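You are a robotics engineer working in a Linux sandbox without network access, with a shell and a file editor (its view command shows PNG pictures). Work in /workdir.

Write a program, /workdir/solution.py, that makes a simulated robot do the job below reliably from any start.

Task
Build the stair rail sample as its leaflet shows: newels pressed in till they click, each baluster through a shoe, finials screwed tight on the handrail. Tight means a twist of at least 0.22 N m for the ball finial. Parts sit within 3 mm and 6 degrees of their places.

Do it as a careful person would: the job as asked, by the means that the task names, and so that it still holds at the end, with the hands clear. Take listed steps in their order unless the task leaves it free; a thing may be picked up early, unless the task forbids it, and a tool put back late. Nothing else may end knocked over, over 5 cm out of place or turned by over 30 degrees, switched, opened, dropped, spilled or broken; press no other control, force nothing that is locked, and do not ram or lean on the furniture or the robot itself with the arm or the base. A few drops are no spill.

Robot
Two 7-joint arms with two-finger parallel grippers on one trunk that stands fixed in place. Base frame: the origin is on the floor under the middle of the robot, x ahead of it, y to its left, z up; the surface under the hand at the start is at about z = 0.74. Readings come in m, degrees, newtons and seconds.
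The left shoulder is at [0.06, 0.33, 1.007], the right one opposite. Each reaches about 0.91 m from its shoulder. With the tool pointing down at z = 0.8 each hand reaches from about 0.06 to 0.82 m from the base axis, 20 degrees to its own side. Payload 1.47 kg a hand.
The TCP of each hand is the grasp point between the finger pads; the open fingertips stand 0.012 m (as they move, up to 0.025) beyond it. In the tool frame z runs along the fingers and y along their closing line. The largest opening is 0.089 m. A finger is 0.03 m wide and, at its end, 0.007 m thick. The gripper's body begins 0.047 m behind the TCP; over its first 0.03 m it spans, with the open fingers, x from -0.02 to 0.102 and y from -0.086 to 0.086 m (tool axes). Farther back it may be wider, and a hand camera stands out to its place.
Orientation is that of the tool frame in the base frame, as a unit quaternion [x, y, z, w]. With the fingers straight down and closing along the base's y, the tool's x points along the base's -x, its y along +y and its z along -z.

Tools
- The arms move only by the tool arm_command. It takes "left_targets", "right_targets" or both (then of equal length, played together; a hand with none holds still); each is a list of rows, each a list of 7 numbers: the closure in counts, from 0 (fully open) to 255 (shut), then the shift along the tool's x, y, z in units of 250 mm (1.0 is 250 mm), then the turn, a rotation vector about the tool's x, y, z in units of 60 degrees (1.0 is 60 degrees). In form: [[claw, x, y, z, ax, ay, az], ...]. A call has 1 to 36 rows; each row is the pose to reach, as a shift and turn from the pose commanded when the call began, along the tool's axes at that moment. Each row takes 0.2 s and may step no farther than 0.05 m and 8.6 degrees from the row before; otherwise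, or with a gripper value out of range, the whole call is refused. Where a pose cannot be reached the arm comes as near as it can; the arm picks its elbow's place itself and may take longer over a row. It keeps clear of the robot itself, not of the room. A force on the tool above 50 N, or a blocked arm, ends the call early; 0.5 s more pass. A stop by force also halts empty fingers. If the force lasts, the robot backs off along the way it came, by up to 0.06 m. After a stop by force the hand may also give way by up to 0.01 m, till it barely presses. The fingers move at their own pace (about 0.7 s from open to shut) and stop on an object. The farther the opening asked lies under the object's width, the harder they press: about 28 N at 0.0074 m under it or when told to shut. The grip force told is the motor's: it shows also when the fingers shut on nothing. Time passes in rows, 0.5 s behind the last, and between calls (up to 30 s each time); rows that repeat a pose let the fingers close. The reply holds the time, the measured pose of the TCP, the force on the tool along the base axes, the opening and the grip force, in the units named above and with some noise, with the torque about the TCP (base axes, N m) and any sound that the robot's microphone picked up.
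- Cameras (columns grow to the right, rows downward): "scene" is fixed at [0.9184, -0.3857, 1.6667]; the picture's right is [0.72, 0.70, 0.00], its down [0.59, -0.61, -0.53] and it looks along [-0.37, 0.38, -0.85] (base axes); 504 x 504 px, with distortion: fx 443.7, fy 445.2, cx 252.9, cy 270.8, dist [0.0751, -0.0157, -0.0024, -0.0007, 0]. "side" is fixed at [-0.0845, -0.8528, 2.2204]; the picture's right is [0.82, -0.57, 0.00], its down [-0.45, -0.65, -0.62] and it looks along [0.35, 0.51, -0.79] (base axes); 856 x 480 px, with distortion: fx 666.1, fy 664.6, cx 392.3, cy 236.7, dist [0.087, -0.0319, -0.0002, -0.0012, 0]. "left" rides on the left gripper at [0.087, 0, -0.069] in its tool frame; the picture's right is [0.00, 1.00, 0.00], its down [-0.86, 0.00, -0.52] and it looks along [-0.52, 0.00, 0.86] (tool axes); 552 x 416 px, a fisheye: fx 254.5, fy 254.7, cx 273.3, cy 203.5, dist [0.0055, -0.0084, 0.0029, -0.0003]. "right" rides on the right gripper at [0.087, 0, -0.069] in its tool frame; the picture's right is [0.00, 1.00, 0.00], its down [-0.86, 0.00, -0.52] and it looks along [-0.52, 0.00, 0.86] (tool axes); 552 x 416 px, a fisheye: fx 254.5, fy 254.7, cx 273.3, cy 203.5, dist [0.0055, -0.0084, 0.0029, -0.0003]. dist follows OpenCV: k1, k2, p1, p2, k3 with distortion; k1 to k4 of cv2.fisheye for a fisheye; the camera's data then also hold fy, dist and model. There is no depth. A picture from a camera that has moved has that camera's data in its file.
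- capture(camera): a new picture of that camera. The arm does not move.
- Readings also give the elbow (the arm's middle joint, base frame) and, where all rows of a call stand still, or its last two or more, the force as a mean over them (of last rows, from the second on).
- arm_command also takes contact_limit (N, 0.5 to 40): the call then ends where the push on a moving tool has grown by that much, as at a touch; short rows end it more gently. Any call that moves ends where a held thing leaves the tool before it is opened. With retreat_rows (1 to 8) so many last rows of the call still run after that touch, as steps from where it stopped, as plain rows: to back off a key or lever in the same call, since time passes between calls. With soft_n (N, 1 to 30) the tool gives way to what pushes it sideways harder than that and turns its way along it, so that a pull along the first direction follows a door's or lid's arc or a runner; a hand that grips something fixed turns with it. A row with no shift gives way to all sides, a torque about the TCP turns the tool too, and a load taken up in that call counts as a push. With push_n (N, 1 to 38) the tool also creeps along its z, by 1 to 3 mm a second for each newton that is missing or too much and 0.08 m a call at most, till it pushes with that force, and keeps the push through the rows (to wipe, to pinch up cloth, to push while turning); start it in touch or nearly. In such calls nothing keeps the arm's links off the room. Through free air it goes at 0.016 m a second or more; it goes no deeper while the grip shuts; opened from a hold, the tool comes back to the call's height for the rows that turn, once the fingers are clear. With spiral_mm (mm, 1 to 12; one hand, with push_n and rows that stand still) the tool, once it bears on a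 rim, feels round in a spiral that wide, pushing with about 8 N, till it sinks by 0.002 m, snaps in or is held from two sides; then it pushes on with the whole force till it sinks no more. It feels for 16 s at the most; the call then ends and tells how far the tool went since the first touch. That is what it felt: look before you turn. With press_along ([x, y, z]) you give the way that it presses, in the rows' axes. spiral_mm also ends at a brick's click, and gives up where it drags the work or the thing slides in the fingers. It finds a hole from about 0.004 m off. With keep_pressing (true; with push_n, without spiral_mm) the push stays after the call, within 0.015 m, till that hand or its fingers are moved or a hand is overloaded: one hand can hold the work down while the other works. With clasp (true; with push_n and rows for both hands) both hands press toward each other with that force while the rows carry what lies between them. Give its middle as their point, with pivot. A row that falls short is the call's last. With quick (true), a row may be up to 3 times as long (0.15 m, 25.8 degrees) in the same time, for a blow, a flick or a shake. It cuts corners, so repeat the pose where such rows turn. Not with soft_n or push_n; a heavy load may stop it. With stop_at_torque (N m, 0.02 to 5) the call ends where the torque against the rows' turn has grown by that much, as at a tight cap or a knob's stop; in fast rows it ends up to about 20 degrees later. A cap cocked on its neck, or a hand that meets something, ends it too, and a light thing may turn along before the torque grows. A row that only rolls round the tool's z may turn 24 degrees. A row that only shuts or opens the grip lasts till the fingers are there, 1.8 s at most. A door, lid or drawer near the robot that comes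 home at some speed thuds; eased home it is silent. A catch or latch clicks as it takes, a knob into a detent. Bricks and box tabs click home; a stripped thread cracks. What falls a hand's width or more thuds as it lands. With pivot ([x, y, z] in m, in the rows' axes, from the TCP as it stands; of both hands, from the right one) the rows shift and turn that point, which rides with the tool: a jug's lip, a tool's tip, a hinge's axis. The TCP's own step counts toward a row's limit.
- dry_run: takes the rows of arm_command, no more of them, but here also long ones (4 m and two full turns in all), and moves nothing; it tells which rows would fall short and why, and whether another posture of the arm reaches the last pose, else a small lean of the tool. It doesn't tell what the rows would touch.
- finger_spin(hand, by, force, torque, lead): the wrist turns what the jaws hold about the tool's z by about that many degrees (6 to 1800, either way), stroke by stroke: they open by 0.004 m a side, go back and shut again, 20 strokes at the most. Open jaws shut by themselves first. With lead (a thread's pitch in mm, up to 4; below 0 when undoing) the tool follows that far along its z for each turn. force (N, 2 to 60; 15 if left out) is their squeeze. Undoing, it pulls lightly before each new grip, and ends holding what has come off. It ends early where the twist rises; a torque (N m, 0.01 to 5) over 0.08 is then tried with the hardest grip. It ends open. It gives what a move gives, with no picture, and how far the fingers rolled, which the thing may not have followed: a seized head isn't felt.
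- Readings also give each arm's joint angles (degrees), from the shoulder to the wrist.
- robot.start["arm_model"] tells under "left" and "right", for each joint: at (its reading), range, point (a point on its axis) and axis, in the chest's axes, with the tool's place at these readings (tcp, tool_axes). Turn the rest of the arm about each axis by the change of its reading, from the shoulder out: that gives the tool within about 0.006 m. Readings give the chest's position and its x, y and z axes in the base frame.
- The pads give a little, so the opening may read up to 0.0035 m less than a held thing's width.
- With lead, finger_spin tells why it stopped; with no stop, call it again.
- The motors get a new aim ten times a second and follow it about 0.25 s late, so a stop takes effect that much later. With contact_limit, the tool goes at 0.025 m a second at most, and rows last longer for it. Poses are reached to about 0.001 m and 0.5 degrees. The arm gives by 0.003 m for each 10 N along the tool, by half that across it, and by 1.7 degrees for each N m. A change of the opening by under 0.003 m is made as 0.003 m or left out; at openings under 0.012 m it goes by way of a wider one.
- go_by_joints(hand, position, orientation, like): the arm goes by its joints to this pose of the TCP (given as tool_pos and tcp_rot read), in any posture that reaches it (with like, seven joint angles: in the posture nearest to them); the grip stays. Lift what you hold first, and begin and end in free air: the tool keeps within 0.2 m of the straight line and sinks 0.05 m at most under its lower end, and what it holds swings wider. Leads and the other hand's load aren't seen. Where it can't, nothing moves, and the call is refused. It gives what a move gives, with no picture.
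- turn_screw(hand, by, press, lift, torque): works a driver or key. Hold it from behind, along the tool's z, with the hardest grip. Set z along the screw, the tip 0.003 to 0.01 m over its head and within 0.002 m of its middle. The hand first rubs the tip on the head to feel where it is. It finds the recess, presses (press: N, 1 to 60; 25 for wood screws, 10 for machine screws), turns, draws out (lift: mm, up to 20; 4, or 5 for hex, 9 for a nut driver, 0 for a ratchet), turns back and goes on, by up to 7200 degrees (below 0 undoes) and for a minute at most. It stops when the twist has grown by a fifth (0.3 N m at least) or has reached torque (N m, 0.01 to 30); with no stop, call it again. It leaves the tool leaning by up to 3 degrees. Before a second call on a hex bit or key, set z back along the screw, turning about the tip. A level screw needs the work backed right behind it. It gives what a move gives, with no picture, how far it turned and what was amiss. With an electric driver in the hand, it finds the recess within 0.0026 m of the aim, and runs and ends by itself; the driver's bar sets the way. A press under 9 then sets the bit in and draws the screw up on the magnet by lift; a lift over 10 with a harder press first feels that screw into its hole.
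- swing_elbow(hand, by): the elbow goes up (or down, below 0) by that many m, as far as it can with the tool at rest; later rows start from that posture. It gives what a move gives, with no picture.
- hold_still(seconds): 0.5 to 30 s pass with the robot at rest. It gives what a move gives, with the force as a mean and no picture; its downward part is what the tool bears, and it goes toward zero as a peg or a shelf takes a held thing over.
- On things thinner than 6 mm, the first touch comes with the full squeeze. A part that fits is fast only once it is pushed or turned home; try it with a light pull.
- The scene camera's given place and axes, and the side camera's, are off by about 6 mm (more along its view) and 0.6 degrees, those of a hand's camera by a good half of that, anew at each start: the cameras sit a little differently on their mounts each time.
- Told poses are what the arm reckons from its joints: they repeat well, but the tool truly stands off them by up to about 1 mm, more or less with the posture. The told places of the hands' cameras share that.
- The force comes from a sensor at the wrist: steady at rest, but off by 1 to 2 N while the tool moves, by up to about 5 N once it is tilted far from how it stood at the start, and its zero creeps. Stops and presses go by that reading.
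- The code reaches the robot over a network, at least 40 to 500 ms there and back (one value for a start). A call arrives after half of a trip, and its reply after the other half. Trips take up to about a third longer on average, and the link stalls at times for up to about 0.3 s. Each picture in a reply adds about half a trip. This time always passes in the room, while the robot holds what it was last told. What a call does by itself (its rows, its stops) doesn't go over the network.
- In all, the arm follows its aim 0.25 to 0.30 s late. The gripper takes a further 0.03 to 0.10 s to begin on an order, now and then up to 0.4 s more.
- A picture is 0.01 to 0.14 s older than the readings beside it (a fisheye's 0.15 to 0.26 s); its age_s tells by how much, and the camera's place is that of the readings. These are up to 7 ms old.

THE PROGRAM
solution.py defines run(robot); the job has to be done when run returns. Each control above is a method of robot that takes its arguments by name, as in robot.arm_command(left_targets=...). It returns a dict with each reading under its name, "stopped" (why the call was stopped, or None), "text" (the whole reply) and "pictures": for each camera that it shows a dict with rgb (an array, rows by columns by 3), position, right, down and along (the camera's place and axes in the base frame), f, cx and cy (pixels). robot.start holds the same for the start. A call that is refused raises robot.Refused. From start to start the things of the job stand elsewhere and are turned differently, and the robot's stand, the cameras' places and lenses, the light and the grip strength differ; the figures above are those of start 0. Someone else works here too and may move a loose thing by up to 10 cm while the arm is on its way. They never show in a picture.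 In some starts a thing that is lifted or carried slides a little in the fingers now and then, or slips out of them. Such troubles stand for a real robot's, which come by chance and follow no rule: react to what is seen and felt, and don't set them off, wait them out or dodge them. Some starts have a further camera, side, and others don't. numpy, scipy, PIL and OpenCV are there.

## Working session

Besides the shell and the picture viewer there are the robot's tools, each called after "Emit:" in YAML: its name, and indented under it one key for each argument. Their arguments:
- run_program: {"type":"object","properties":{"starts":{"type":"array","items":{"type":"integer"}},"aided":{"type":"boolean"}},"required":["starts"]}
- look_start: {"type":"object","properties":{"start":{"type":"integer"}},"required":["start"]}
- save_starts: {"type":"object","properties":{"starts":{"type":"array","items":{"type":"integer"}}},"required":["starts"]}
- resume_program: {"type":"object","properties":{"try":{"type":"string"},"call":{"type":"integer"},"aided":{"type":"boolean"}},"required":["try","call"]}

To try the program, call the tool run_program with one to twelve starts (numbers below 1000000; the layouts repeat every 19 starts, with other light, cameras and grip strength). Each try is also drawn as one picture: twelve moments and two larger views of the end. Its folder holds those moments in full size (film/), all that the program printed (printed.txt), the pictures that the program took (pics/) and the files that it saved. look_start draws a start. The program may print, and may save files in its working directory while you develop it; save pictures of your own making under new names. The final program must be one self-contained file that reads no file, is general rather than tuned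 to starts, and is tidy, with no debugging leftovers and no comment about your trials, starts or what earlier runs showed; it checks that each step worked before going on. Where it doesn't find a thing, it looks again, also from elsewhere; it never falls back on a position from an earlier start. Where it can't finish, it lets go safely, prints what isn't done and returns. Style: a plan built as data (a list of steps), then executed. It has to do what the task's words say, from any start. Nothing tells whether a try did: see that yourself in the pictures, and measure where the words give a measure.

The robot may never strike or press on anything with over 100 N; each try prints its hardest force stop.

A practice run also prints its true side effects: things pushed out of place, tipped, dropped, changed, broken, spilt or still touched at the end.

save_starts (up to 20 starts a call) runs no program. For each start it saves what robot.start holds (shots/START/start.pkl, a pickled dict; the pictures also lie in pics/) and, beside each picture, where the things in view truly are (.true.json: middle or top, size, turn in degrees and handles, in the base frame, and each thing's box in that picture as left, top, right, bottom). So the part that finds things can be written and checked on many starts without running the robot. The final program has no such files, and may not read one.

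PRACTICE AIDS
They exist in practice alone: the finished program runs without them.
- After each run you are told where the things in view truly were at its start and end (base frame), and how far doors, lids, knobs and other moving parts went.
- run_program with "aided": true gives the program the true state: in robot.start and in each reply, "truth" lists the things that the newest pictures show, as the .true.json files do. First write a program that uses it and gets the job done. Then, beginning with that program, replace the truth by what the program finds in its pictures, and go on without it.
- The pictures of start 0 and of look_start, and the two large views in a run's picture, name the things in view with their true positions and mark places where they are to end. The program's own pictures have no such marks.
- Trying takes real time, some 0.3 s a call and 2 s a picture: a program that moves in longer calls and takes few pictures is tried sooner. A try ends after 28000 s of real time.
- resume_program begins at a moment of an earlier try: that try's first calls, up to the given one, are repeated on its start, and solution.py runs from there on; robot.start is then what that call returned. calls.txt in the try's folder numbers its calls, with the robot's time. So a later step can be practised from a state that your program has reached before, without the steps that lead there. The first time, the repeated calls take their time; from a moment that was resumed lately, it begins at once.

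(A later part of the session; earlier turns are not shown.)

```bash
cd /workdir; cat src/40_chain.py src/45_arm.py src/50_plan.py
```

```text
# ---------------------------------------------------------------- kinematics

class Chain:
    """One arm's joints. All methods work on many postures (rows of radians) at once."""
    EASY = np.radians([[-165, 165], [-100, 105], [-150, 150], [36, 147], [-150, 150], [-82, 150], [-163, 163]])
    GIRTH = 0.046

    def __init__(self, model, chest):
        self.at, self.limits = np.radians(model["at"]), np.radians(model["range"])
        self.points, self.axes = np.array(model["point"]) + chest, unit(model["axis"])
        self.tool = frame(squared(model["tool_axes"]).T, np.array(model["tcp"]) + chest)
        self.skews = np.array([np.cross(np.eye(3), axis) for axis in self.axes])
        self.shoulder = self.points[0]

    def forward(self, joints):
        """The tool's poses, and a point on and the direction of each joint's axis."""
        angles = np.atleast_2d(joints) - self.at
        turned_by, moved_by = np.tile(np.eye(3), (len(angles), 1, 1)), np.zeros((len(angles), 3))
        points, axes = [], []
        for point, axis, skew, angle in zip(self.points, self.axes, self.skews, angles.T[..., None, None]):
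            points.append(turned_by @ point + moved_by)
            axes.append(turned_by @ axis)
            turned_by = turned_by @ (np.eye(3) + np.sin(angle) * skew + (1 - np.cos(angle)) * (skew @ skew))
            moved_by = points[-1] - turned_by @ point
        poses = np.tile(np.eye(4), (len(angles), 1, 1))
        poses[:, :3, :3], poses[:, :3, 3] = turned_by, moved_by
        return poses @ self.tool, np.stack(points, 1), np.stack(axes, 1)

    def solve(self, poses, seeds, steps=12, upright=0.0, limits=None):
        """Postures near the seeds for the poses, and which arrive. upright draws the elbow up on the way."""
        joints, limits = np.array(np.atleast_2d(seeds), float), self.limits if limits is None else limits
        for step in range(steps + 1):
            tools, points, axes = self.forward(joints)
            twist = Rotation.from_matrix(poses[..., :3, :3] @ tools[:, :3, :3].transpose(0, 2, 1)).as_rotvec()
            error = np.c_[poses[..., :3, 3] - tools[:, :3, 3], 0.25 * twist]
            size = np.linalg.norm(error, axis=1, keepdims=True)
            if step == steps or (size.max() < 1e-4 and not upright):
                return joints, size[:, 0] < 0.001
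            rates = np.concatenate([np.cross(axes, tools[:, None, :3, 3] - points), 0.25 * axes], 2)
            inverted = rates @ np.linalg.inv(rates.transpose(0, 2, 1) @ rates + 1e-4 * np.eye(6))
            wish = -joints * [0, 0, 1, 0, 0.05, 0, 0] * (upright if step < steps - 5 else 0)
            error = error * np.minimum(1, 0.12 / (size + 1e-9)) - np.einsum("nj,nji->ni", wish, rates)
            joints = np.clip(joints + wish + np.einsum("nji,ni->nj", inverted, error), limits[:, 0], limits[:, 1])

    def postures(self, poses):
        """The easiest posture for each pose and its strain (infinite where there is none)."""
        wrists = poses[:, :3, 3] - 0.247 * poses[:, :3, 2] - self.shoulder
        seeds = np.tile([[0, 0.1, 0, 1.6, twist, bend, 0] for twist, bend in ((0, 1.2), (0, -0.8), (1.4, 1), (-1.4, 1))],
                        (len(poses), 1, 1))
        seeds[..., 0] = np.arctan2(wrists[:, 1:2], wrists[:, :1]) * self.axes[0, 2]
        seeds, targets = seeds.reshape(-1, 7), np.repeat(poses, 4, 0)
        roll = self.forward(seeds)[0][:, :3, :3].transpose(0, 2, 1) @ targets[:, :3, :3]
        seeds[:, 6] = -np.arctan2(roll[:, 1, 0] - roll[:, 0, 1], roll[:, 0, 0] + roll[:, 1, 1])
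        joints, arrived = self.solve(targets, seeds, 24, 0.5, np.r_[self.EASY[:6], [[-9, 9]]])
        joints[:, 6] = (joints[:, 6] + np.pi) % (2 * np.pi) - np.pi
        strain = np.where(arrived, self.strain(joints), np.inf).reshape(-1, 4)
        return joints.reshape(-1, 4, 7)[np.arange(len(poses)), strain.argmin(1)], strain.min(1)

    def strain(self, joints):
        slack = np.minimum(joints - self.EASY[:, 0], self.EASY[:, 1] - joints)
        strain = np.abs(joints) @ [0, 0, 0.5, 0, 0.2, 0, 0.05] + 0.5 * np.exp(-slack / 0.15).sum(1)
        return np.where(slack.min(1) < -1e-6, np.inf, strain)

    def follow(self, start, poses):
        """The postures that the arm takes along a line of poses, or None where it would fall short."""
        joints, path = start, []
        for pose in poses:
            joints, arrived = self.solve(pose, joints, limits=self.limits * 0.985)
            if not arrived[0] or not np.radians(33) < joints[0, 3] < np.radians(152):
                return None
            path.append(joints[0])

    def spine(self, joints):
        """Points from the shoulder to the flange, six to a stretch; from the twelfth on, the links lie within GIRTH."""
        tools, points, axes = self.forward(joints)
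        wrist, aside = points[:, 5], axes[:, 5] * np.sign(self.shoulder[1])
        fore = axes[:, 4] * np.sign(np.sum(axes[:, 4] * (wrist - points[:, 3]), 1, keepdims=True))
        corners = np.stack([points[:, 1], points[:, 3],
                            *(wrist - back * fore + out * aside for back, out in (
                                (0.31, 0), (0.15, 0), (0.06, 0.042), (0, 0.044), (0, -0.018))),
                            *(tools[:, :3, 3] - back * tools[:, :3, 2] for back in (0.245, 0.19)), wrist], 1)
        return np.linspace(corners[:, :-1], corners[:, 1:], 6, False, axis=2).reshape(len(tools), -1, 3)


def line(start, end, step=0.02, swing=5.0):
    """Poses on the straight way from start (left out) to end."""
    count = max(1, int(np.ceil(max(distance(start, end) / step, angle_between(start, end) / swing))))
    twist = np.r_[end[:3, 3] - start[:3, 3], Rotation.from_matrix(end[:3, :3] @ start[:3, :3].T).as_rotvec()]
    return [nudged(start, twist * k / count, start[:3, 3]) for k in range(1, count + 1)]


class Arm:
    """What the planner knows of an arm: its chain, its posture and the other arm."""

    def __init__(self, name, start):
        self.name, self.rng = name, np.random.default_rng(0)
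        self.chain = Chain(start["arm_model"][name], np.array(start["chest position"]))
        self.joints, self.opening = np.radians(start[name + "_joint angles"]), start[name + "_grip_width"]

    def boxes(self):
        tool = self.chain.forward(self.joints)[0][0]
        cubes = np.array([shift(*point) for point in self.chain.spine(self.joints)[0, ::3]])
        return joined([(cubes, np.full((len(cubes), 3), 0.07)), placed(tool, box_table(gripper_rows(0.089)))])

    def link_gaps(self, joints, room):
        """The gap between the room and the forearm and wrist in each posture."""
        points = self.chain.spine(joints)[:, 12:]
        return point_gaps(points.reshape(-1, 3), room).reshape(len(points), -1).min(1) - Chain.GIRTH

    def clearance(self, joints, opening, room, load=None):
        """The least gap between the room and the arm, its hand and its load (boxes in the tool frame)."""
        poses, halves = joined([box_table(gripper_rows(opening)), *([load] if load else [])])
        tools = self.chain.forward(joints)[0]
        return min(gaps(tools[:, None] @ poses, halves, room).min(), self.link_gaps(joints, room).min())

    def sweep(self, joints, poses, opening, room):
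        """The postures along a short way close to things, or None if it is not clear."""
        fingers, body = hand_gaps(np.array(poses), opening, room)
        if fingers.min() < 0.001 or body.min() < 0.0035:
            return None
        path = self.chain.follow(joints, poses)
        return path if path is not None and self.link_gaps(np.r_[path, [joints]], room).min() > 0.008 else None

    def between(self, first, last, step=0.012):
        """Postures on the straight way in joint space, so close that no point of the hand steps further."""
        count = int(np.abs(last - first) @ [0.7, 0.7, 0.4, 0.6, 0.3, 0.35, 0.2] / step / 1.5) + 2
        return np.linspace(first, last, count)

    def route(self, start, goal, opening, room, load=None, margin=0.02):
        """Postures that lead from start to goal clear of the room, as corners of a path, or None."""
        ends = np.array([start, goal])
        tools = self.chain.forward(ends)[0]
        stops, seeds = [], []
        for k, rise in itertools.product((0, 1), (0.04, 0.09, 0.16, 0.24, 0.32)):
            inward = unit((self.chain.shoulder - tools[k, :3, 3]) * [1, 1, 0])
            stops += [shift(*inward * pull + [0, 0, rise]) @ tools[k] for pull in (0, 0.04 + rise / 2)]
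            seeds += [ends[k]] * 2
        for share in self.rng.random(40):
            seeds.append(ends[0] + share * (ends[1] - ends[0]))
            stops.append(shift(*self.rng.normal((-0.05, 0, 0.15), 0.09)) @ self.chain.forward(seeds[-1])[0][0])
        nodes, arrived = self.chain.solve(np.array(stops), seeds, 20, limits=self.chain.limits * 0.96)
        nodes = np.array([*ends, *(node for node in nodes[arrived & (nodes[:, 3] < Chain.EASY[3, 1])]
                                   if self.clearance(node[None], opening, room, load) > margin)])
        places = self.chain.forward(nodes)[0][:, :3, 3]
        lengths = 0.05 + np.linalg.norm(places[:, None] - places, axis=2) \
            + 0.15 * np.linalg.norm(nodes[:, None] - nodes, axis=2)
        tight = [min(margin, self.clearance(end[None], opening, room, load) - 0.001) for end in ends]
        checked = set()
        for _ in range(250):
            total, before = dijkstra(lengths, indices=0, return_predecessors=True)
            if np.isinf(total[1]):
                break
            path = [1]
            while path[0]:
                path.insert(0, before[path[0]])
            for a, b in zip(path, path[1:]):
                if (a, b) not in checked:
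                    if not self._clear(nodes[a], nodes[b], [tight[n] if n < 2 else margin for n in (a, b)],
                                       margin, opening, room, load):
                        lengths[a, b] = lengths[b, a] = np.inf
                        break
                    checked.add((a, b))
            else:
                return nodes[path]
        return None

    def _clear(self, first, last, tight, margin, opening, room, load):
        """Whether a leg keeps the margin; near its ends, what the ends themselves keep is enough."""
        joints = self.between(first, last)
        places = self.chain.forward(joints)[0][:, :3, 3]
        needs = np.min([least + 0.15 * np.linalg.norm(places - end, axis=1)
                        for least, end in zip(tight, places[[0, -1]])] + [np.full(len(places), margin)], 0)
        poses, halves = joined([box_table(gripper_rows(opening)), *([load] if load else [])])
        found = np.c_[gaps(self.chain.forward(joints)[0][:, None] @ poses, halves, room, margin),
                      self.link_gaps(joints, room)]
        return bool((found.min(1) >= needs - 1e-9).all())


# ---------------------------------------------------------------- planning grasps and paths

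FURNITURE = box_table([(200, 1600, -900, 900, 600, TABLE / MM), (-120, 180, -480, 480, 600, 765),
                       (-100, 30, -50, 50, 600, 1700), (1060, 1600, -900, 900, 600, 1000),
                       (0, 1600, 860, 1000, 600, 1700), (0, 1600, -1000, -860, 600, 1700)])
COLUMNS = box_table([(-10, 130, y - 70, y + 70, 740, 1080) for y in (-330, 330)])
RETREATS = [(0.07, 0), (0.05, 0.04), (0.02, 0.06), (0.045, 0), (0.1, 0), (0.07, 0.07), (0.13, 0), (0.02, 0.11)]

Grasps = namedtuple("Grasps", "tools costs width")
Stop = namedtuple("Stop", "tool joints")
Visit = namedtuple("Visit", "pose tool askew width opening outside raised")
Move = namedtuple("Move", "part arm take leave cost")


class Handling:
    """How a shape is gripped and how it goes into its seat, in millimetres.

    It is gripped across its y on patches (x0, x1, z0, z1). heart is where the pads had best be and need the least
    area they cover. hover is the height over the seat for a last look, slide what it goes by its own weight and
    play how far it may be off and still go in. It is lowered till it is pushed back with touch newtons; with less
    than home to go, it has found its way in. ends are the places along a long part that need a look of their own.
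    most_lean limits how the hand may stand at the seat. A small part may be pinched askew by the degrees listed:
    it then turns square in the fingers. sideways is the (width, patch) by which it is gripped if it lies on its side.
    """

    def __init__(self, shape, width, patches, heart, need, hover, home, play, slide=0, touch=6, ends=(),
                 leans=range(-180, 180, 5), most_lean=91, askew=(0,), sideways=None):
        self.shape, self.touch, self.ends, self.most_lean, self.askew = shape, touch, ends, most_lean, askew
        self.hover, self.home, self.play, self.slide = hover * MM, home * MM, play * MM, slide * MM
        self.sides = np.array(shape.alike()[::max(1, shape.turns // 12)])
        groups = [self._group(lean, patch, heart, need, width * MM) for lean in leans for patch in patches]
        for roll, lean in itertools.product((90, -90) if sideways else (), range(-30, 31, 10)):
            group = self._group(lean, sideways[1], (0, 0), need, sideways[0] * MM)
            groups.append(group._replace(tools=shift(*shape.middle) @ turn("x", roll) @ group.tools))
        self.groups = [group for group in groups if len(group.tools)]

    @staticmethod
    def _group(lean, patch, heart, need, width):
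        """The grasps on one patch at one lean, the cheapest first."""
        (x0, x1, z0, z1), tip = patch, finger_tip(width) / MM
        spots = np.stack(np.meshgrid(np.linspace(x0, x1, 15), 0, np.linspace(z0, z1, 15)), -1).reshape(-1, 3)
        centred = tool_pose(np.clip([heart[0], 0, heart[1]], spots.min(0), spots.max(0)), 0, lean)
        offsets = np.stack(np.meshgrid([-16, -10, -5, 0, 5, 10, 16], 0, np.arange(-tip - 8, 15, 1.5)), -1)
        offsets = offsets.reshape(-1, 3)
        x, _, z = np.moveaxis(carry(inverse(centred), spots) - offsets[:, None], -1, 0)
        touched = (np.abs(x) < 14) & (z < tip - 1) & (z > tip - 36)
        area = touched.mean(1) * (x1 - x0) * (z1 - z0) + 1e-9
        off = np.linalg.norm((touched @ spots)[:, ::2] / (touched.sum(1)[:, None] + 1e-9) - heart, axis=1)
        costs = 1.5 * need / area + off / 60 + np.abs(offsets[:, 0]) / 40 + np.abs(offsets[:, 2] + 5) / 100
        order = np.argsort(costs)
        order = order[area[order] > need]
        tools = np.tile(centred, (len(order), 1, 1))
        tools[:, :3, 3] = carry(centred, offsets[order]) * MM
        return Grasps(tools, costs[order], width)


UPRIGHT = range(-60, 61, 5)
ON_NEWEL = dict(width=42, heart=(0, 158), need=330, hover=37, home=10, play=1.2)
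ON_BALUSTER = dict(width=12.7, patches=[(-6, 6, 152, 182), (-6, 6, 40, 78)], heart=(0, 168), need=150, hover=90,
                   home=12, play=0.9)
ON_SKIRT = dict(width=59, patches=[(-29, 29, 0, 17.5)], heart=(0, 9), need=70, hover=223, home=10, play=1.2, slide=20)
HANDLING = {handling.shape: handling for handling in [
    Handling(SHOE_RAIL, 46, [(x - 14, x + 14, 0, 16) for x in (0, -55, 55)], (0, 8), 150, hover=30, home=6, play=1,
             touch=4, leans=UPRIGHT),
    Handling(HANDRAIL, 52, [(-14, 14, 9, 33)], (0, 20), 330, hover=68, home=3, play=1, touch=3, ends=NEWEL_HOLES,
             leans=UPRIGHT, sideways=(40, (-14, 14, -20, 20))),
    Handling(SHOE, 32, [(-16, 16, 0, 9.5)], (0, 5), 28, hover=25, home=10, play=1,
             askew=(0, 15, -15, 30, -30, 42, -42)),
    Handling(TWISTED, **ON_BALUSTER), Handling(KNUCKLE, **ON_BALUSTER),
    Handling(WHITE_NEWEL, patches=[(-21, 21, 135, 178), (-21, 21, 85, 125), (-21, 21, 25, 62)], **ON_NEWEL),
    Handling(OAK_NEWEL, patches=[(-21, 21, 148, 178), (-21, 21, 25, 62)], **ON_NEWEL),
    Handling(WHITE_SKIRT, **ON_SKIRT), Handling(OAK_SKIRT, **ON_SKIRT),
    Handling(FINIAL, 35, [(-4, 4, 30.4, 38.4)], (0, 34.4), 55, hover=48, home=10.5, play=1.2, touch=4, most_lean=1)]}


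def room_of(parts, *more, slack=0.0):
    """The boxes of the furniture and of the parts; the latter are taken to be smaller all round by slack."""
    boxes = (placed(part.pose, part.shape.boxes) for part in parts)
    return joined([FURNITURE, COLUMNS, *more, *((poses, halves - slack) for poses, halves in boxes)])


def hand_gaps(tools, opening, room, far=0.02):
    """The least gap of the fingers and of the rest of the hand to the room, for each tool pose."""
    poses, halves = box_table(gripper_rows(opening))
    found = gaps(tools[:, None] @ poses, halves, room, far)
    return found[:, :4].min(1), found[:, 4:].min(1)


def near(room, point, radius):
    keep = point_gaps(point[None], room)[0] < radius
    return room[0][keep], room[1][keep]


def lean_of(tools):
    """Radians by which tools lean away from pointing straight down."""
    return np.arccos(np.clip(-tools[..., 2, 2], -1, 1))


class Site:
    """A pose at which a part is taken or left, among other things. The ways to hold it are keyed (side, group).

    A seat is entered from the part's hover, any other site from where the part is free of its surroundings.
    """

    def __init__(self, part, pose, others, is_seat=False, askew=0, slack=0.0):
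        shape = part.shape
        self.part, self.pose, self.others, self.askew, self.handling = part, pose, others, askew, HANDLING[shape]
        self.around = room_of(others, slack=slack)
        self.room = joined([self.around, placed(pose, shape.boxes)])
        self.close = near(self.room, carry(pose, shape.middle), 0.35)
        self.rise = self.handling.hover - self.handling.slide if is_seat else 0.02 + next(
            z for z in np.arange(0.005, 1, 0.005)
            if gaps(*placed(shift(z=z) @ pose, shape.boxes), self.around).min() > 0.0015)
        self.sides = pose @ turn("z", askew) @ self.handling.sides
        self.firsts = self.sides[:, None] @ np.array([group.tools[0] for group in self.handling.groups])
        self.usable = (is_seat | (np.abs(self.firsts[..., 2, 1]) < 0.55)) & \
            (lean_of(self.firsts) < np.radians(self.handling.most_lean if is_seat else 91))
        self._postures, self._costs, self._crowding, self._visits = {}, {}, {}, {}

    def costs(self, arm):
        """What each key costs the arm as far as is known: 0 before it is tried, infinite where it is of no use."""
        return self._costs.setdefault(arm, np.where(self.usable, 0.0, np.inf))

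    def reach(self, arm, groups):
        """Works out the arm's postures for the groups that are marked True."""
        costs = self.costs(arm)
        new = (costs == 0) & groups
        if new.any():
            postures, strains = arm.chain.postures(self.firsts[new])
            costs[new] = strains + 0.35 * lean_of(self.firsts[new]) ** 2
            self._postures.update({(arm, tuple(key)): posture for key, posture in zip(np.argwhere(new), postures)})

    def keys(self, arm):
        """(key, posture, cost) of the ways to hold it that the arm has been found to reach."""
        costs = self.costs(arm)
        return [(key, self._postures[arm, key], costs[key])
                for key in map(tuple, np.argwhere((costs > 0) & np.isfinite(costs)))]

    def tools(self, key):
        return self.sides[key[0]] @ self.handling.groups[key[1]].tools

    def crowding(self, key):
        """For each grasp of a key: what its lack of room costs, and the opening with which to come and go."""
        if key not in self._crowding:
            tools, width = self.tools(key), self.handling.groups[key[1]].width
            costs, openings = np.full(len(tools), np.inf), np.zeros(len(tools))
            shut = hand_gaps(tools, width, near(self.around, tools[0, :3, 3], 0.12), 0.004)[0]
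            span = width * np.abs(turn("z", self.askew)[0, :2]).sum()
            for play, penalty in ((0.005, 0), (0.0025, 0.7)):
                tried = np.flatnonzero(np.isinf(costs) & (shut > 0.0014))
                fingers, body = hand_gaps(tools[tried], span + 2 * play, self.close)
                fingers = np.minimum(fingers, shut[tried])
                cost = penalty + 2 * np.exp(-np.maximum(body, 0) / 0.005) + np.exp(-np.maximum(fingers, 0) / 0.001)
                costs[tried] = np.where((fingers > 0.0014) & (body > 0.004), cost, np.inf)
                openings[tried] = span + 2 * play
            self._crowding[key] = costs, openings
            for table in self._costs.values() if np.isinf(costs).all() else []:
                table[key] = np.inf
        return self._crowding[key]

    def visit(self, arm, key, grasp):
        """The ways of the empty and of the laden hand at a grasp, or None where they are not clear."""
        if (arm, key, grasp) not in self._visits:
            self._visits[arm, key, grasp] = self._visit(arm, key, grasp)
        if self._visits[arm, key, grasp] is None:
            self.costs(arm)[key] = np.inf
        return self._visits[arm, key, grasp]

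    def _visit(self, arm, key, grasp):
        tool, opening, width = self.tools(key)[grasp], self.crowding(key)[1][grasp], self.handling.groups[key[1]].width
        joints, arrived = arm.chain.solve(tool, self._postures[arm, key], limits=Chain.EASY)
        lifted = line(tool, shift(z=self.rise) @ tool)
        laden = arm.sweep(joints[0], lifted, width, self.around) if arrived[0] else None
        for back, up in [] if laden is None else RETREATS:
            outside = shift(z=up) @ tool @ shift(z=-back)
            empty = arm.sweep(joints[0], line(tool, outside, 0.01), opening, self.room)
            if empty is not None and all(arm.clearance(empty[-1:], wide, self.room) > 0.007
                                         for wide in (opening, 0.012, 0.04, 0.07)):
                return Visit(self.pose, tool, self.askew, width, opening,
                             Stop(outside, empty[-1]), Stop(lifted[-1], laden[-1]))
        return None

    def is_open(self, arms):
        """Whether any hand gets at the part."""
        for arm in arms:
            self.reach(arm, True)
            for key, _, _ in self.keys(arm):
                costs = self.crowding(key)[0] + self.handling.groups[key[1]].costs
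                if np.isfinite(costs.min()) and self.visit(arm, key, costs.argmin()):
                    return True
        return False


def best_move(arms, here, there, below=np.inf):
    """The cheapest move of one hand between two sites, or None; leave.pose is the part's pose at its end."""
    handling, ranked, best, routeless = here.handling, [], None, set()
    for arm in arms:
        for site, other in ((here, there), (there, here)):
            site.reach(arm, np.isfinite(other.costs(arm)).any(0))
        ends = {}
        for key, last, cost in there.keys(arm):
            ends.setdefault(key[1], []).append((key, last, cost))
        for key, first, cost in here.keys(arm):
            ranked += [(cost + more + 0.1 * np.abs(first - last).max(), arm, key, end)
                       for end, last, more in ends.get(key[1], [])]
    ranked.sort(key=lambda item: item[0] + handling.groups[item[2][1]].costs[0])
    for cost, arm, key, end in ranked:
        own = handling.groups[key[1]].costs
        if cost + own[0] > below - 0.15:
            break
        if (arm, key) in routeless or np.isinf(here.costs(arm)[key] + there.costs(arm)[end]) \
                or np.isinf(here.crowding(key)[0]).all():
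            continue
        costs = cost + own + here.crowding(key)[0] + there.crowding(end)[0]
        grasp = costs.argmin()
        take = here.visit(arm, key, grasp) if costs[grasp] < below else None
        leave = take and there.visit(arm, end, grasp)
        if leave:
            load = placed(inverse(take.tool) @ here.pose, handling.shape.boxes)
            if arm.route(take.raised.joints, leave.raised.joints, take.width, here.around, load) is None:
                routeless.add((arm, key))
                continue
            pose = there.pose @ handling.sides[end[0]] @ inverse(handling.sides[key[0]])
            best, below = Move(here.part, arm, take, leave._replace(pose=pose), costs[grasp]), costs[grasp]
    return best
```

```bash
cd /workdir; cat src/60_hand.py src/65_layout.py
```

```text
# ---------------------------------------------------------------- moving the hands

class Trouble(Exception):
    """Something did not go as planned; a fresh look and another try may mend it."""
    part, retries = None, 5


class Stuck(Trouble):
    """Trouble that another try would not mend."""
    retries = 0


class Lost(Trouble):
    """A part is not where it was believed to be."""

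    def __init__(self, part, how="is not where it was"):
        super().__init__(f"the {part.name} {how}")
        self.part = part


WIDEST = 0.0889
CAMERA = shift(0.08665, 0, -0.0693) @ turn("z", 90) @ turn("x", -31.13)


class Hand(Arm):
    """An arm at work: sends its moves, keeps its readings and takes its pictures.

    tool is the measured pose and aim the commanded one, both as its camera reckons them. way_out lists
    the poses through which the hand can leave a tight place.
    """

    def __init__(self, robot, name):
        super().__init__(name, robot.start)
        self.robot, self.side = robot, 1 if name == "left" else -1
        self.mount, self.colour, self.offset = np.eye(4), None, np.zeros(3)
        self.claw, self.way_out = 0, []
        self.held, self.grip, self.origin = None, None, None
        self.note(robot.start)

    def note(self, reply, way=None):
        """Takes in a reply; way is the (start, end) of the commanded move, where the aim is known to follow it."""
        def reading(key):
            return reply[f"{self.name}_{key}"]
        self.tool = frame(Rotation.from_quat(reading("tcp_rot")).as_matrix(), reading("tool_pos") + self.offset)
        self.joints, self.opening = np.radians(reading("joint angles")), reading("grip_width")
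        self.force, self.torque = np.array(reading("force")), np.array(reading("wrist_torque"))
        self.stopped, self.text = reply.get("stopped"), reply.get("text", "")
        if way is None:
            self.aim = self.tool
        else:
            self.aim = min(line(*way, 0.0002), key=lambda pose: distance(pose, self.tool)) if self.stopped else way[1]
        if self.held:
            part, self.held.pose = self.held, self.tool @ self.grip
            if self.opening < self.origin.width / 2 or "left the tool" in str(self.stopped):
                self.held = None
                raise Lost(part, "slipped out of the fingers")

    def hold(self, part, origin):
        """Notes that the part is in the fingers, and the visit at which it was taken."""
        self.held, self.grip, self.origin = part, inverse(self.tool) @ part.pose, origin

    def play(self, poses, **options):
        """Runs through the poses, a row each, and tells whether it came to the end."""
        for first in range(0, len(poses), 36):
            some = np.array(poses[first:first + 36])
            steps = inverse(self.aim) @ some
            rows = np.c_[np.full(len(steps), self.claw), steps[:, :3, 3] / 0.25,
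                         Rotation.from_matrix(steps[:, :3, :3]).as_rotvec(degrees=True) / 60]
            self.note(self.robot.arm_command(**{self.name + "_targets": rows.tolist()}, **options), (self.aim, some[-1]))
            if self.stopped:
                return False
        return True

    def move(self, pose, step=0.015, **options):
        return self.play(line(self.aim, pose, step), **options)

    def open_to(self, opening):
        claw = int(np.clip(round(255 * (1 - opening / WIDEST)), 0, 255))
        if claw != self.claw:
            self.claw = claw
            self.play([self.aim])

    def wait(self, seconds=0.5):
        self.note(self.robot.hold_still(seconds=seconds), (self.aim, self.aim))

    def back_out(self):
        while self.way_out:
            self.move(self.way_out.pop(0), 0.01)

    def go(self, tool, joints, halvings=5):
        """One leg in joint space, halved where it bows far out or the robot refuses it; a short one goes in rows."""
        way = np.linspace(self.joints, joints, 11)
        tools = self.chain.forward(way)[0]
        places = tools[:, :3, 3]
        bowed = np.linalg.norm(places - np.linspace(*places[[0, -1]], 11), axis=1).max() > 0.16 \
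            or places[:, 2].min() < places[[0, -1], 2].min() - 0.035
        if bowed or not self._go_by_joints(tool, joints):
            if halvings:
                self.go(tools[5], way[5], halvings - 1)
                self.go(tool, joints, halvings - 1)
            else:
                self.move(tool)
        if self.stopped or distance(self.tool, tool) > 0.008:
            self.aim = self.tool
            raise Trouble(f"the {self.name} hand did not get through: {self.stopped}")

    def _go_by_joints(self, tool, joints):
        try:
            reply = self.robot.go_by_joints(
                hand=self.name, position=(tool[:3, 3] - self.offset).tolist(),
                orientation=Rotation.from_matrix(tool[:3, :3]).as_quat().tolist(), like=np.degrees(joints).tolist())
        except self.robot.Refused:
            return False
        self.note(reply, None if reply["stopped"] else (tool, tool))
        return True

    @property
    def load(self):
        """The boxes of what the hand holds, in its own frame, or None."""
        return self.held and placed(self.grip, self.held.shape.boxes)

    def travel(self, stop, room):
        tries = (self.route(self.joints, stop.joints, self.opening, room, self.load, margin)
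                 for margin in (0.02, 0.02, 0.015, 0.01))
        corners = next((corners for corners in tries if corners is not None), None)
        if corners is None:
            raise Trouble(f"no clear way for the {self.name} hand")
        for joints in corners[1:-1]:
            self.go(self.chain.forward(joints)[0][0], joints)
        self.go(*stop)

    def look(self):
        self.wait()
        picture = self.robot.capture(camera=self.name)["pictures"][self.name]
        seen = told_pose(picture) @ inverse(CAMERA)
        change = seen[:3, 3] - self.tool[:3, 3]
        self.offset, self.aim, self.tool = self.offset + change, shift(*change) @ self.aim, seen
        if self.held:
            self.held.pose = self.tool @ self.grip
        return View(picture, self.tool, self.opening, self.mount, self.colour)

# ---------------------------------------------------------------- choosing moves

# Where a part belongs on the base (mm). It goes onto the hosts within span of it; looks are spots (x, z) of the
# base that have to be seen beforehand, as the laden hand's camera misses them.
Place = namedtuple("Place", "name x z host span looks", defaults=("nothing", 0, ()))
RAIL = [Place("shoe rail", 0, 32)]
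SHOES = [Place("shoe", x, 48, "shoe rail", 102) for x in BALUSTER_HOLES]
BALUSTERS = [Place(kind + " baluster", x, 8, "shoe rail", 102)
             for kind, x in zip(("twisted", "knuckle", "knuckle", "twisted"), BALUSTER_HOLES)]
NEWELS = [Place(kind + " newel", x, 10, looks=((x, 32),)) for kind, x in zip(("white", "oak"), NEWEL_HOLES)]
SKIRTS = [Place(kind + " skirt", x, 32, "newel") for kind, x in zip(("white", "oak"), NEWEL_HOLES)]
TOP = [Place("handrail", 0, 190, "newel", 170, tuple((x, 200) for x in NEWEL_HOLES))]
FINIALS = [Place("finial", x, 230, "newel") for x in NEWEL_HOLES]
PLACES = RAIL + SHOES + BALUSTERS + NEWELS + SKIRTS + TOP + FINIALS


class Layout:
    """The things on the table, and the moves by which a part gets to its place.

    slack is by how much the fingers may come closer to other things than they like, in taking a part.
    """

    def __init__(self, hands):
        self.hands, self.parts, self.ground, self.rng = hands, [], None, np.random.default_rng(0)
        self.slack = 0.0

    @property
    def base(self):
        return self.named("base")[0]

    def named(self, name):
        return [part for part in self.parts if part.name == name]

    def without(self, *parts):
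        return [part for part in self.parts if part not in parts]

    def built_at(self, place):
        return next((part for part in self.parts if part.place is place and part.seat is not None), None)

    def loose_for(self, place, parts):
        """The loose parts that may go to the place, those that were laid ready for it first."""
        fitting = [part for part in parts if part.name == place.name and part.seat is None]
        return [part for part in fitting if part.place is place] or [part for part in fitting if not part.place] \
            or fitting

    def seat_of(self, place):
        return self.base.pose @ shift(place.x * MM, 0, place.z * MM)

    def set_pose(self, part, pose):
        """Notes where a part is; what is built on it moves along."""
        part.pose = pose
        if part.seat is not None:
            part.seat = inverse(self.base.pose) @ pose
        for other in self.parts if part.shape is BASE else []:
            if other.seat is not None:
                other.pose = pose @ other.seat

    def mark_ground(self):
        """Notes the stretch of the table on which things may be put down."""
        corners = [carry(part.pose, part.shape.corners)[:, :2] for part in self.without(*self.named("leaflet"))]
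        self.ground = cv2.convexHull(np.concatenate(corners).astype(np.float32))

    def sites(self, part, place):
        """The part's present site and its seat, among the things as they will stand when its turn comes."""
        others = self.without(part)
        for earlier in PLACES[:PLACES.index(place)]:
            for used in [] if self.built_at(earlier) else self.loose_for(earlier, others)[:1]:
                others[others.index(used)] = Part("", used.shape, self.seat_of(earlier))
        seat = shift(z=HANDLING[part.shape].slide) @ self.seat_of(place)
        return Site(part, part.pose, others, slack=self.slack), Site(part, seat, others, is_seat=True)

    def next_move(self, place):
        """A move that brings a part to the place, else one that paves the way, else None; and whether it is direct."""
        for self.slack in (0.0, 0.002):
            direct = self.direct_move(place)
            move = direct or self.detour(place)
            if move:
                break
        return move, bool(direct)

    def direct_move(self, place):
        best = None
        for part in self.loose_for(place, self.parts):
            best = best_move(self.hands, *self.sites(part, place), best.cost if best else np.inf) or best
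        return best

    def detour(self, place):
        """A move to somewhere on the table: of a part for the place, else of one that stands in its way."""
        options = self.loose_for(place, self.parts)
        for part in options:
            move = self.relay(part, self.sites(part, place)[1])
            if move:
                return move
        for blocker in filter(None, map(self.blocker_of, options)):
            own = next(place for place in PLACES if place.name == blocker.name and not self.built_at(place))
            move = self.relay(blocker, self.sites(blocker, own)[1])
            if move:
                return move
        return None

    def open_site(self, part, others):
        """The part's present site if any hand gets at it among the others, else None."""
        sites = (Site(part, part.pose, others, askew=askew, slack=self.slack) for askew in HANDLING[part.shape].askew)
        return next((site for site in sites if site.is_open(self.hands)), None)

    def blocker_of(self, part):
        """A loose part that keeps the hands from this one, or None."""
        loose = sorted((other for other in self.without(part) if other.seat is None and other.shape in HANDLING),
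                       key=lambda other: np.linalg.norm(other.middle[:2] - part.middle[:2]))
        for count in range(len(loose) + 1):
            if self.open_site(part, self.without(part, *loose[:count])):
                return loose[count - 1] if count else None
        return None

    def resting_places(self, part):
        """Poses on free ground in which the part would lie still, as they come by chance, with their gaps."""
        rests = [rest for kind in RESTS[part.shape] for rest in kind if rest.steady]
        room = joined(placed(other.pose, other.shape.boxes) for other in self.without(part))
        for _ in range(8000):
            pose = rests[self.rng.integers(len(rests))].at(*self.rng.uniform(*AREA.T), self.rng.uniform(0, 360))
            corners = carry(pose, part.shape.corners[::3])
            if all(cv2.pointPolygonTest(self.ground, corner[:2], True) > 0.015 for corner in corners):
                gap = gaps(*placed(pose, part.shape.boxes), room, 0.1).min()
                if gap > 0.025:
                    yield pose, gap

    def relay(self, part, there, spare=1):
        """The first of two moves that bring the part to there; with a spare move, at need the first of three."""
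        here = self.open_site(part, self.without(part))
        best, below, handiest = None, np.inf, (np.inf, None)
        for count, (pose, gap) in enumerate(itertools.islice(self.resting_places(part), 150 if here else 0)):
            cramped = 2 * np.exp(-gap / 0.025)
            second = best_move(self.hands, Site(part, pose, there.others), there, below - cramped - 1)
            if second:
                between = Site(part, pose, here.others)
                handiest = min(handiest, (second.cost + cramped, between), key=lambda item: item[0])
                first = best_move(self.hands, here, between, below - cramped - second.cost)
                if first:
                    best, below = first, first.cost + second.cost + cramped
            if best and count > 30:
                break
        if not best and spare and handiest[1]:
            return self.relay(part, handiest[1], spare - 1)
        return best
```

```bash
cd /workdir; cat src/70_work.py
```

```text
# ---------------------------------------------------------------- the work

SURVEY = [(0.60, 0.36, 20), (0.66, 0.28, 90), (0.45, 0.30, 90), (0.58, 0.10, 180),
          (0.62, 0.42, 180), (0.66, 0.35, 270), (0.55, 0.12, 270), (0.45, 0.42, 270)]
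# Steps across and along the fingers' closing line at which a part that catches is tried again.
PECKS = sorted(itertools.product(range(-4, 5), range(-2, 3)), key=lambda peck: peck[0] ** 2 + 2.5 * peck[1] ** 2)[1:31]
PECKS += [(way * steps, 0) for steps in range(5, 10) for way in (1, -1)]
# With a smaller share of its edges borne out in a close view, a thing counts as gone.
LEAST_SHARE = defaultdict(lambda: 0.18, {BASE: 0.35, SHOE_RAIL: 0.45, HANDRAIL: 0.45, SHOE: 0.25,
                                         TWISTED: 0.1, KNUCKLE: 0.1})


def level_axes(tool):
    """Axes across the fingers' closing line, along it and upward."""
    across = unit(np.cross(tool[:3, 1], UP))
    return np.c_[across, np.cross(UP, across), UP]


class Workshop(Layout):
    """The two hands at work on the things on the table."""

    def __init__(self, robot):
        super().__init__([Hand(robot, name) for name in HANDS])
        self.mishaps = (Trouble, robot.Refused)

    def other(self, hand):
        return self.hands[hand is self.hands[0]]

    # ------------------------------------------------------------ getting about

    def room_for(self, hand):
        return room_of(self.without(hand.held), self.other(hand).boxes())

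    def stop_at(self, hand, tools, margin=0.012):
        """The first of the tool poses that is within reach and clear of things, with a posture for it, or None."""
        room = self.room_for(hand)
        for tool, joints, strain in zip(tools, *hand.chain.postures(np.array(tools))):
            if np.isfinite(strain) and hand.clearance(joints[None], hand.opening, room) > margin:
                return Stop(tool, joints)
        return None

    def travel(self, hand, stop):
        hand.travel(stop, self.room_for(hand))

    def park(self, hand):
        tool = tool_pose((0.30, 0.5 * hand.side, 1.1), 180)
        if distance(hand.tool, tool) > 0.02:
            self.travel(hand, Stop(tool, hand.chain.postures(tool[None])[0][0]))

    # ------------------------------------------------------------ looking

    def look_round(self, hand):
        """Views of the hand's half of the table, from other spots each time; the first ones calibrate its camera."""
        self.park(self.other(hand))
        views = []
        for x, y, yaw in SURVEY:
            aside = self.rng.uniform(-1, 1, 3) * (0.03, 0.05, 20) * (hand.colour is not None)
            x, y, yaw = np.array([x, y * hand.side, yaw * hand.side]) + aside
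            tools = [tool_pose((x - back, y, z), yaw) for z in (1.04, 1.09) for back in (0, 0.04)]
            stop = self.stop_at(hand, tools, 0.02)
            if stop:
                self.travel(hand, stop)
                hand.open_to(WIDEST)
                views.append(hand.look())
        if hand.colour is None:
            hand.colour = np.median([view.table_colour() for view in views], 0)
            for view in views:
                view.balance(hand.colour)
            hand.mount = calibrate(views)
        return views

    def look_at(self, hand, spots, yaw):
        """A view from above of each spot that the hand can get over; yaw is the turn of the tool it likes best."""
        stances = list(itertools.product((0.07, 0.12, 0.19, 0.26), (0, 25, -25), (0, 180, 90, 270)))
        views = []
        for spot in spots:
            stop = self.stop_at(hand, [tool_pose(spot, yaw + spin, tilt) @ shift(z=-height)
                                       for height, tilt, spin in stances])
            if stop:
                self.travel(hand, stop)
                views.append(hand.look())
        return views

    def look_aside(self, hand):
        """A view from a little beside where the hand is, or None; there a baluster's foot stands out from its shoe."""
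        start = hand.aim
        for aside in (start @ shift(y=0.034), start @ shift(y=-0.034)):
            path = hand.chain.follow(hand.joints, line(start, aside))
            if path is not None and hand.clearance(path, hand.opening, self.room_for(hand), hand.load) > 0.008:
                hand.move(aside)
                view = hand.look()
                hand.move(start)
                return view
        return None

    def look_everywhere(self):
        return [view for hand in self.hands for view in self.look_round(hand)]

    def search_for(self, lost=None):
        """Looks round, and seeks anew the lost part and whatever else is not clearly where it was."""
        views, doubtful = self.look_everywhere(), []
        for share, base in Search(views).candidates("base", BASE, [])[:1] if lost and lost.shape is BASE else []:
            if share > CONVINCING:
                lost.faint = distance(base.pose, lost.pose) < 0.004
                self.set_pose(lost, base.pose)
        for part in self.without(*self.named("base")):
            if part.seat is None or part is lost:
                pose, share, edges = self.refit(part, clearest(views, part.middle, 6), on_table(1.5, 1), search=False)
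                if edges > 60 and (share < 0.5 or part is lost):
                    doubtful.append((share + 0.15, part))
                elif part.seat is None:
                    part.pose = pose
        self.parts = self.without(*(part for _, part in doubtful))
        find_kit(views, self.parts, True, doubtful)

    def refit(self, part, views, free, pivot=None, search=True):
        """The part's pose as the views show it, the share of its edges that they bear out, and how many they show."""
        others = self.without(part)
        pose = fit(part.shape, part.pose, views, free, others, pivot, search)
        return pose, *support(part.shape, pose, views, others)

    def locate(self, part, views, free, search=True, check=True):
        """Corrects the pose of a part as far as the views show it; with check, it has to be there."""
        pose, share, edges = self.refit(part, views, free, search=search)
        if edges < 25:
            return
        if share >= LEAST_SHARE[part.shape] or not check:
            self.set_pose(part, pose)
        elif not part.faint:
            part.faint = True
            raise Lost(part)

    def measure_grip(self, hand, view):
        """Notices whether the held part has slid in the fingers.

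        Of two readings, unslid and slid, one is believed; returns the step that makes up for the other one.
        """
        part, is_bar = hand.held, hand.held.shape in (TWISTED, KNUCKLE)
        view = is_bar and self.look_aside(hand) or view
        part.pose, axes, pivot = view.tool @ hand.grip, view.tool[:3, :3], carry(view.tool, (0, 0, 0.01))
        close, share, _ = self.refit(part, [view], freedom((0.7, 0.3, 0.7), (0.3, 0.5, 0.3), axes), pivot, search=False)
        far, better, _ = self.refit(part, [view], freedom((4, 0.3, 4), (0.3, 5, 0.3), axes), pivot)
        close = part.pose if is_bar else close
        believed, other = (far, close) if better > share + 0.1 else (close, far)
        hand.grip = inverse(view.tool) @ believed
        part.pose = hand.tool @ hand.grip
        return (believed - other)[:2, 3]

    def measure_seat(self, place, seat, views):
        """Where the part has to go: the seat, shifted as the parts that receive it stand off theirs."""
        self.locate(self.base, views, on_table(2.5, 0.7))
        pose = self.base.pose @ seat
        hosts = [part for part in self.parts if part.seat is not None and part.name.endswith(place.host)
                 and abs(part.place.x - place.x) <= place.span]
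        for host in hosts:
            self.locate(host, views, on_table(1, np.degrees(MM / max(host.shape.boxes[1][0, 0], 0.03))), check=False)
        if hosts:
            nominal = np.array([self.seat_of(host.place)[:2, 3] for host in hosts])
            found = np.array([host.pose[:3, 3] for host in hosts])
            along = found[-1] - found[0] if len(hosts) > 1 else hosts[0].pose[:3, 0]
            yaw = (np.degrees(np.arctan2(*(along @ pose[:3, :3])[1::-1])) + 45) % 90 - 45
            pose = shift(*found.mean(0)[:2]) @ turn("z", yaw) @ shift(*-nominal.mean(0)) @ pose
        return pose

    def inspect(self, part, views):
        """Makes sure that a part that was just built in is there, and that a shoe, which nothing guides, sits true."""
        seat = part.pose
        self.locate(part, views, on_table(2.5, 5) if part.shape is SHOE else on_table(1, 1))
        if part.shape is not SHOE:
            self.set_pose(part, seat)
        elif distance(part.pose, seat) > 0.0025 or angle_between(part.pose, seat) > 4:
            part.seat = None
            raise Trouble("the shoe stands off its hole")

    # ------------------------------------------------------------ taking and leaving

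    def take(self, hand, part, visit):
        grasp = inverse(visit.pose) @ visit.tool
        hand.open_to(visit.opening)
        ends = [carry(part.pose, part.shape.middle + (x * MM, 0, 0)) for x in HANDLING[part.shape].ends]
        views = self.look_at(hand, ends, yaw_of(visit.tool))
        self.travel(hand, visit.outside)
        self.locate(part, views + [hand.look()], on_table(2.5, 2.5, 0.6, part.leaning))
        tool, unladen = part.pose @ grasp, hand.torque
        hand.way_out = [tool @ inverse(visit.tool) @ visit.outside.tool]
        hand.move(hand.way_out[0])
        if not hand.move(tool, 0.004, contact_limit=8):
            raise Lost(part)
        try:
            self.pinch(hand, part, visit)
        except Lost:
            hand.open_to(visit.opening)
            raise
        part.seat, part.leaning = None, False
        hand.hold(part, visit._replace(pose=part.pose))
        hand.way_out = [visit.raised.tool @ inverse(visit.tool) @ tool]
        hand.back_out()
        if part.shape is HANDRAIL and np.linalg.norm(hand.torque - unladen) > 0.16:
            raise Lost(part, "is not held at its middle")

    def pinch(self, hand, part, visit):
        """Shuts the fingers on the part, and sees that they have it and where it has come to lie."""
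        hand.open_to(0)
        if not -0.004 < hand.opening - visit.width < (0.015 if visit.askew else 0.002):
            raise Lost(part)
        part.pose = part.pose @ turn("z", visit.askew)
        view, across = hand.look(), 5 if visit.askew else 0.7
        free = freedom((across, 1.5, 0.5 + part.leaning), (0, 2 * part.leaning, 2), level_axes(hand.tool))
        self.locate(part, [view], free, search=bool(visit.askew), check=not visit.askew)
        if part.shape is SHOE_RAIL and self.is_shifted(part, view):
            raise Lost(part)

    def is_shifted(self, rail, view):
        """Whether a rail whose ends are out of sight fits the view better with its holes shifted lengthwise."""
        others, free = self.without(rail), freedom((5, 0, 0), (0, 0, 0), rail.pose[:3, :3])
        poses = [fit(rail.shape, rail.pose @ shift(x * MM), [view], free, others) for x in range(-96, 97, 12)]
        shifted = [pose for pose in poses if distance(pose, rail.pose) > 0.005]
        return max(support(rail.shape, pose, [view], others)[0] for pose in shifted) \
            > support(rail.shape, rail.pose, [view], others)[0] + 0.04

    def lower(self, hand, pose, hint):
        """Lowers the held part to the pose and tells whether it got there.

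        Where the part catches, it feels for the way on: first by the hint, then in small steps all round.
        """
        handling, goal = HANDLING[hand.held.shape], pose @ inverse(hand.grip)
        hand.way_out = [shift(z=hand.aim[2, 3] - goal[2, 3]) @ goal]
        hand.move(hand.way_out[0], 0.005)
        pecks = handling.play * np.array(PECKS) @ level_axes(goal)[:2, :2].T
        spot, least = np.zeros(2), np.inf
        while True:
            hand.move(shift(*spot, -0.004) @ goal, 0.002, contact_limit=handling.touch)
            left = hand.tool[2, 3] - goal[2, 3]
            if left < least - 0.003:
                first = hint if np.isinf(least) else np.zeros(2)
                least, spots = left, [first] * int(np.linalg.norm(first - spot) > 0.0008) + list(spot + pecks)
            if left < handling.home or not spots:
                return left < handling.home
            spot = spots.pop(0)
            hand.play([shift(z=0.0025) @ hand.aim, shift(*spot, left + 0.0025) @ goal])

    def let_go(self, hand, visit):
        hand.held, hand.way_out = None, [hand.aim @ inverse(visit.tool) @ visit.outside.tool]
        hand.open_to(visit.opening)
        hand.back_out()

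    def put_down(self, hand, visit):
        part = hand.held
        self.travel(hand, visit.raised)
        self.lower(hand, visit.pose, self.measure_grip(hand, hand.look()))
        self.let_go(hand, visit)
        part.pose = visit.pose

    def screw(self, hand):
        """Spins the finial in the hand down its stud and tells whether it is tight; one that binds early is undone."""
        hand.held, turned = None, 0
        for _ in range(8):
            reply = hand.robot.finger_spin(hand=hand.name, by=1800, torque=0.3, lead=1.25)
            hand.note(reply)
            turned += reply["fingers rolled"]
            if "torque" in str(hand.stopped):
                if turned > 1440:
                    return True
                hand.note(hand.robot.finger_spin(hand=hand.name, by=-turned - 180, lead=-1.25))
                turned = 0
        return False

    # ------------------------------------------------------------ the steps

    def survey(self, _):
        find_kit(self.look_everywhere(), self.parts)
        if len(self.parts) < KIT_SIZE:
            self.search_for()
        if not self.named("base"):
            raise Trouble("the base is not to be seen")
        self.mark_ground()

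    def lay_ready(self, place):
        """Rearranges things till a part can be brought straight to the place; returns that move, or None."""
        for _ in range(8):
            move, is_direct = self.next_move(place)
            if is_direct:
                move.part.place = place
                return move
            if not move:
                break
            self.park(self.other(move.arm))
            self.take(move.arm, move.part, move.take)
            self.put_down(move.arm, move.leave)
        return None

    def build_in(self, place):
        if self.built_at(place):
            return
        move = self.lay_ready(place)
        if not move:
            raise Trouble(f"there is no way to bring a {place.name}")
        part, hand, slide = move.part, move.arm, HANDLING[move.part.shape].slide
        seat = shift(z=-slide) @ inverse(self.base.pose) @ move.leave.pose
        self.park(self.other(hand))
        before = self.look_at(hand, [carry(self.base.pose, (x * MM, 0, z * MM)) for x, z in place.looks],
                              yaw_of(move.leave.tool))
        pose = self.measure_seat(place, seat, before) if before else None
        self.take(hand, part, move.take)
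        self.travel(hand, move.leave.raised)
        view = hand.look()
        hint = self.measure_grip(hand, view)
        pose = pose if before else self.measure_seat(place, seat, [view])
        if not self.lower(hand, shift(z=slide) @ pose, hint):
            raise Lost(part, "does not go in")
        is_fast = part.shape is not FINIAL or self.screw(hand)
        self.let_go(hand, move.leave)
        part.seat, part.pose = inverse(self.base.pose) @ pose, pose
        if not is_fast:
            raise Stuck("the finial does not get tight")
        self.inspect(part, [hand.look()])

    def press(self, place):
        """Presses a newel, with the fingertips on both sides of its stud, harder and harder till it clicks."""
        newel = self.built_at(place)
        tools = newel.pose @ np.array([tool_pose((0, 0, 0.27), yaw) for yaw in range(0, 360, 45)])
        strain, hand, above = min(((strain, hand, Stop(tool, joints)) for hand in self.hands
                                   for tool, joints, strain in zip(tools, *hand.chain.postures(tools))),
                                  key=lambda item: item[0] + distance(item[1].tool, item[2].tool))
        if np.isinf(strain):
            raise Stuck(f"the {newel.name} is out of reach")
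        self.park(self.other(hand))
        hand.open_to(0.014)
        self.travel(hand, above)
        self.locate(newel, [hand.look()], on_table(1, 1), check=False)
        hand.way_out = [shift(*newel.pose[:3, 3] + (0, 0, 0.27) - above.tool[:3, 3]) @ above.tool]
        on_top = shift(z=finger_tip(0.014) - 0.09) @ hand.way_out[0]
        hand.move(hand.way_out[0])
        rest = hand.force
        if not hand.move(shift(z=0.008) @ on_top, 0.004, contact_limit=6):
            raise Trouble(f"the fingers do not get past the stud of the {newel.name}")
        hand.move(shift(z=-0.003) @ on_top, 0.002, contact_limit=5)
        for _ in range(10):
            push = hand.force - rest
            if "snap" in hand.text or push[2] > 46:
                break
            hand.move(shift(*push[:2] / 4000, -np.clip((48 - push[2]) / 3000, 0.002, 0.008)) @ hand.aim, 0.001)
        clicked = "snap" in hand.text
        hand.back_out()
        if not clicked:
            raise Trouble(f"the {newel.name} did not click")

    # ------------------------------------------------------------ the plan

    def clear_hands(self):
        """Gets the hands out of tight places; what they hold goes back to where it came from."""
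        for hand in self.hands:
            hand.back_out()
            if hand.held:
                self.put_down(hand, hand.origin)

    def work_through(self, plan):
        """Carries out the steps in their order and returns those that are not done."""
        done, failures, trouble = [], Counter(), None
        while len(done) < len(plan):
            step = next(step for step in plan if step not in done)
            try:
                if trouble:
                    self.clear_hands()
                    self.search_for(getattr(trouble, "part", None))
                    done = [step for step in done if step.action in ("survey", "lay_ready") or self.built_at(step.place)]
                    trouble = None
                else:
                    getattr(self, step.action)(step.place)
                    done.append(step)
            except self.mishaps as new:
                print(f"Trouble at {step}: {new}")
                trouble = new
                failures[step] += 1
                if failures[step] > getattr(new, "retries", 2):
                    break
        return [step for step in plan if step not in done]

    def stand_clear(self):
        for _ in range(3):
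            try:
                self.clear_hands()
                for hand in self.hands:
                    self.park(hand)
                return
            except self.mishaps as trouble:
                print(f"Trouble in clearing the hands: {trouble}")


class Step(namedtuple("Step", "action place")):
    def __str__(self):
        where = f" {self.place.name} at {self.place.x} mm" if self.place else ""
        return self.action.replace("_", " ") + where


# The leaflet's order. Before the balusters wall the table off, the later parts are laid ready.
PLAN = [Step("survey", None),
        *[Step("build_in", place) for place in RAIL + SHOES],
        *[Step("lay_ready", place) for place in FINIALS + TOP + SKIRTS + NEWELS],
        *[Step("build_in", place) for place in BALUSTERS],
        *[Step(action, place) for place in NEWELS for action in ("build_in", "press")],
        *[Step("build_in", place) for place in SKIRTS + TOP + FINIALS]]


def run(robot):
    shop = Workshop(robot)
    undone = shop.work_through(PLAN)
    shop.stand_clear()
    print("Not done: " + "; ".join(map(str, undone)) if undone else "The stair rail sample is built.")
```

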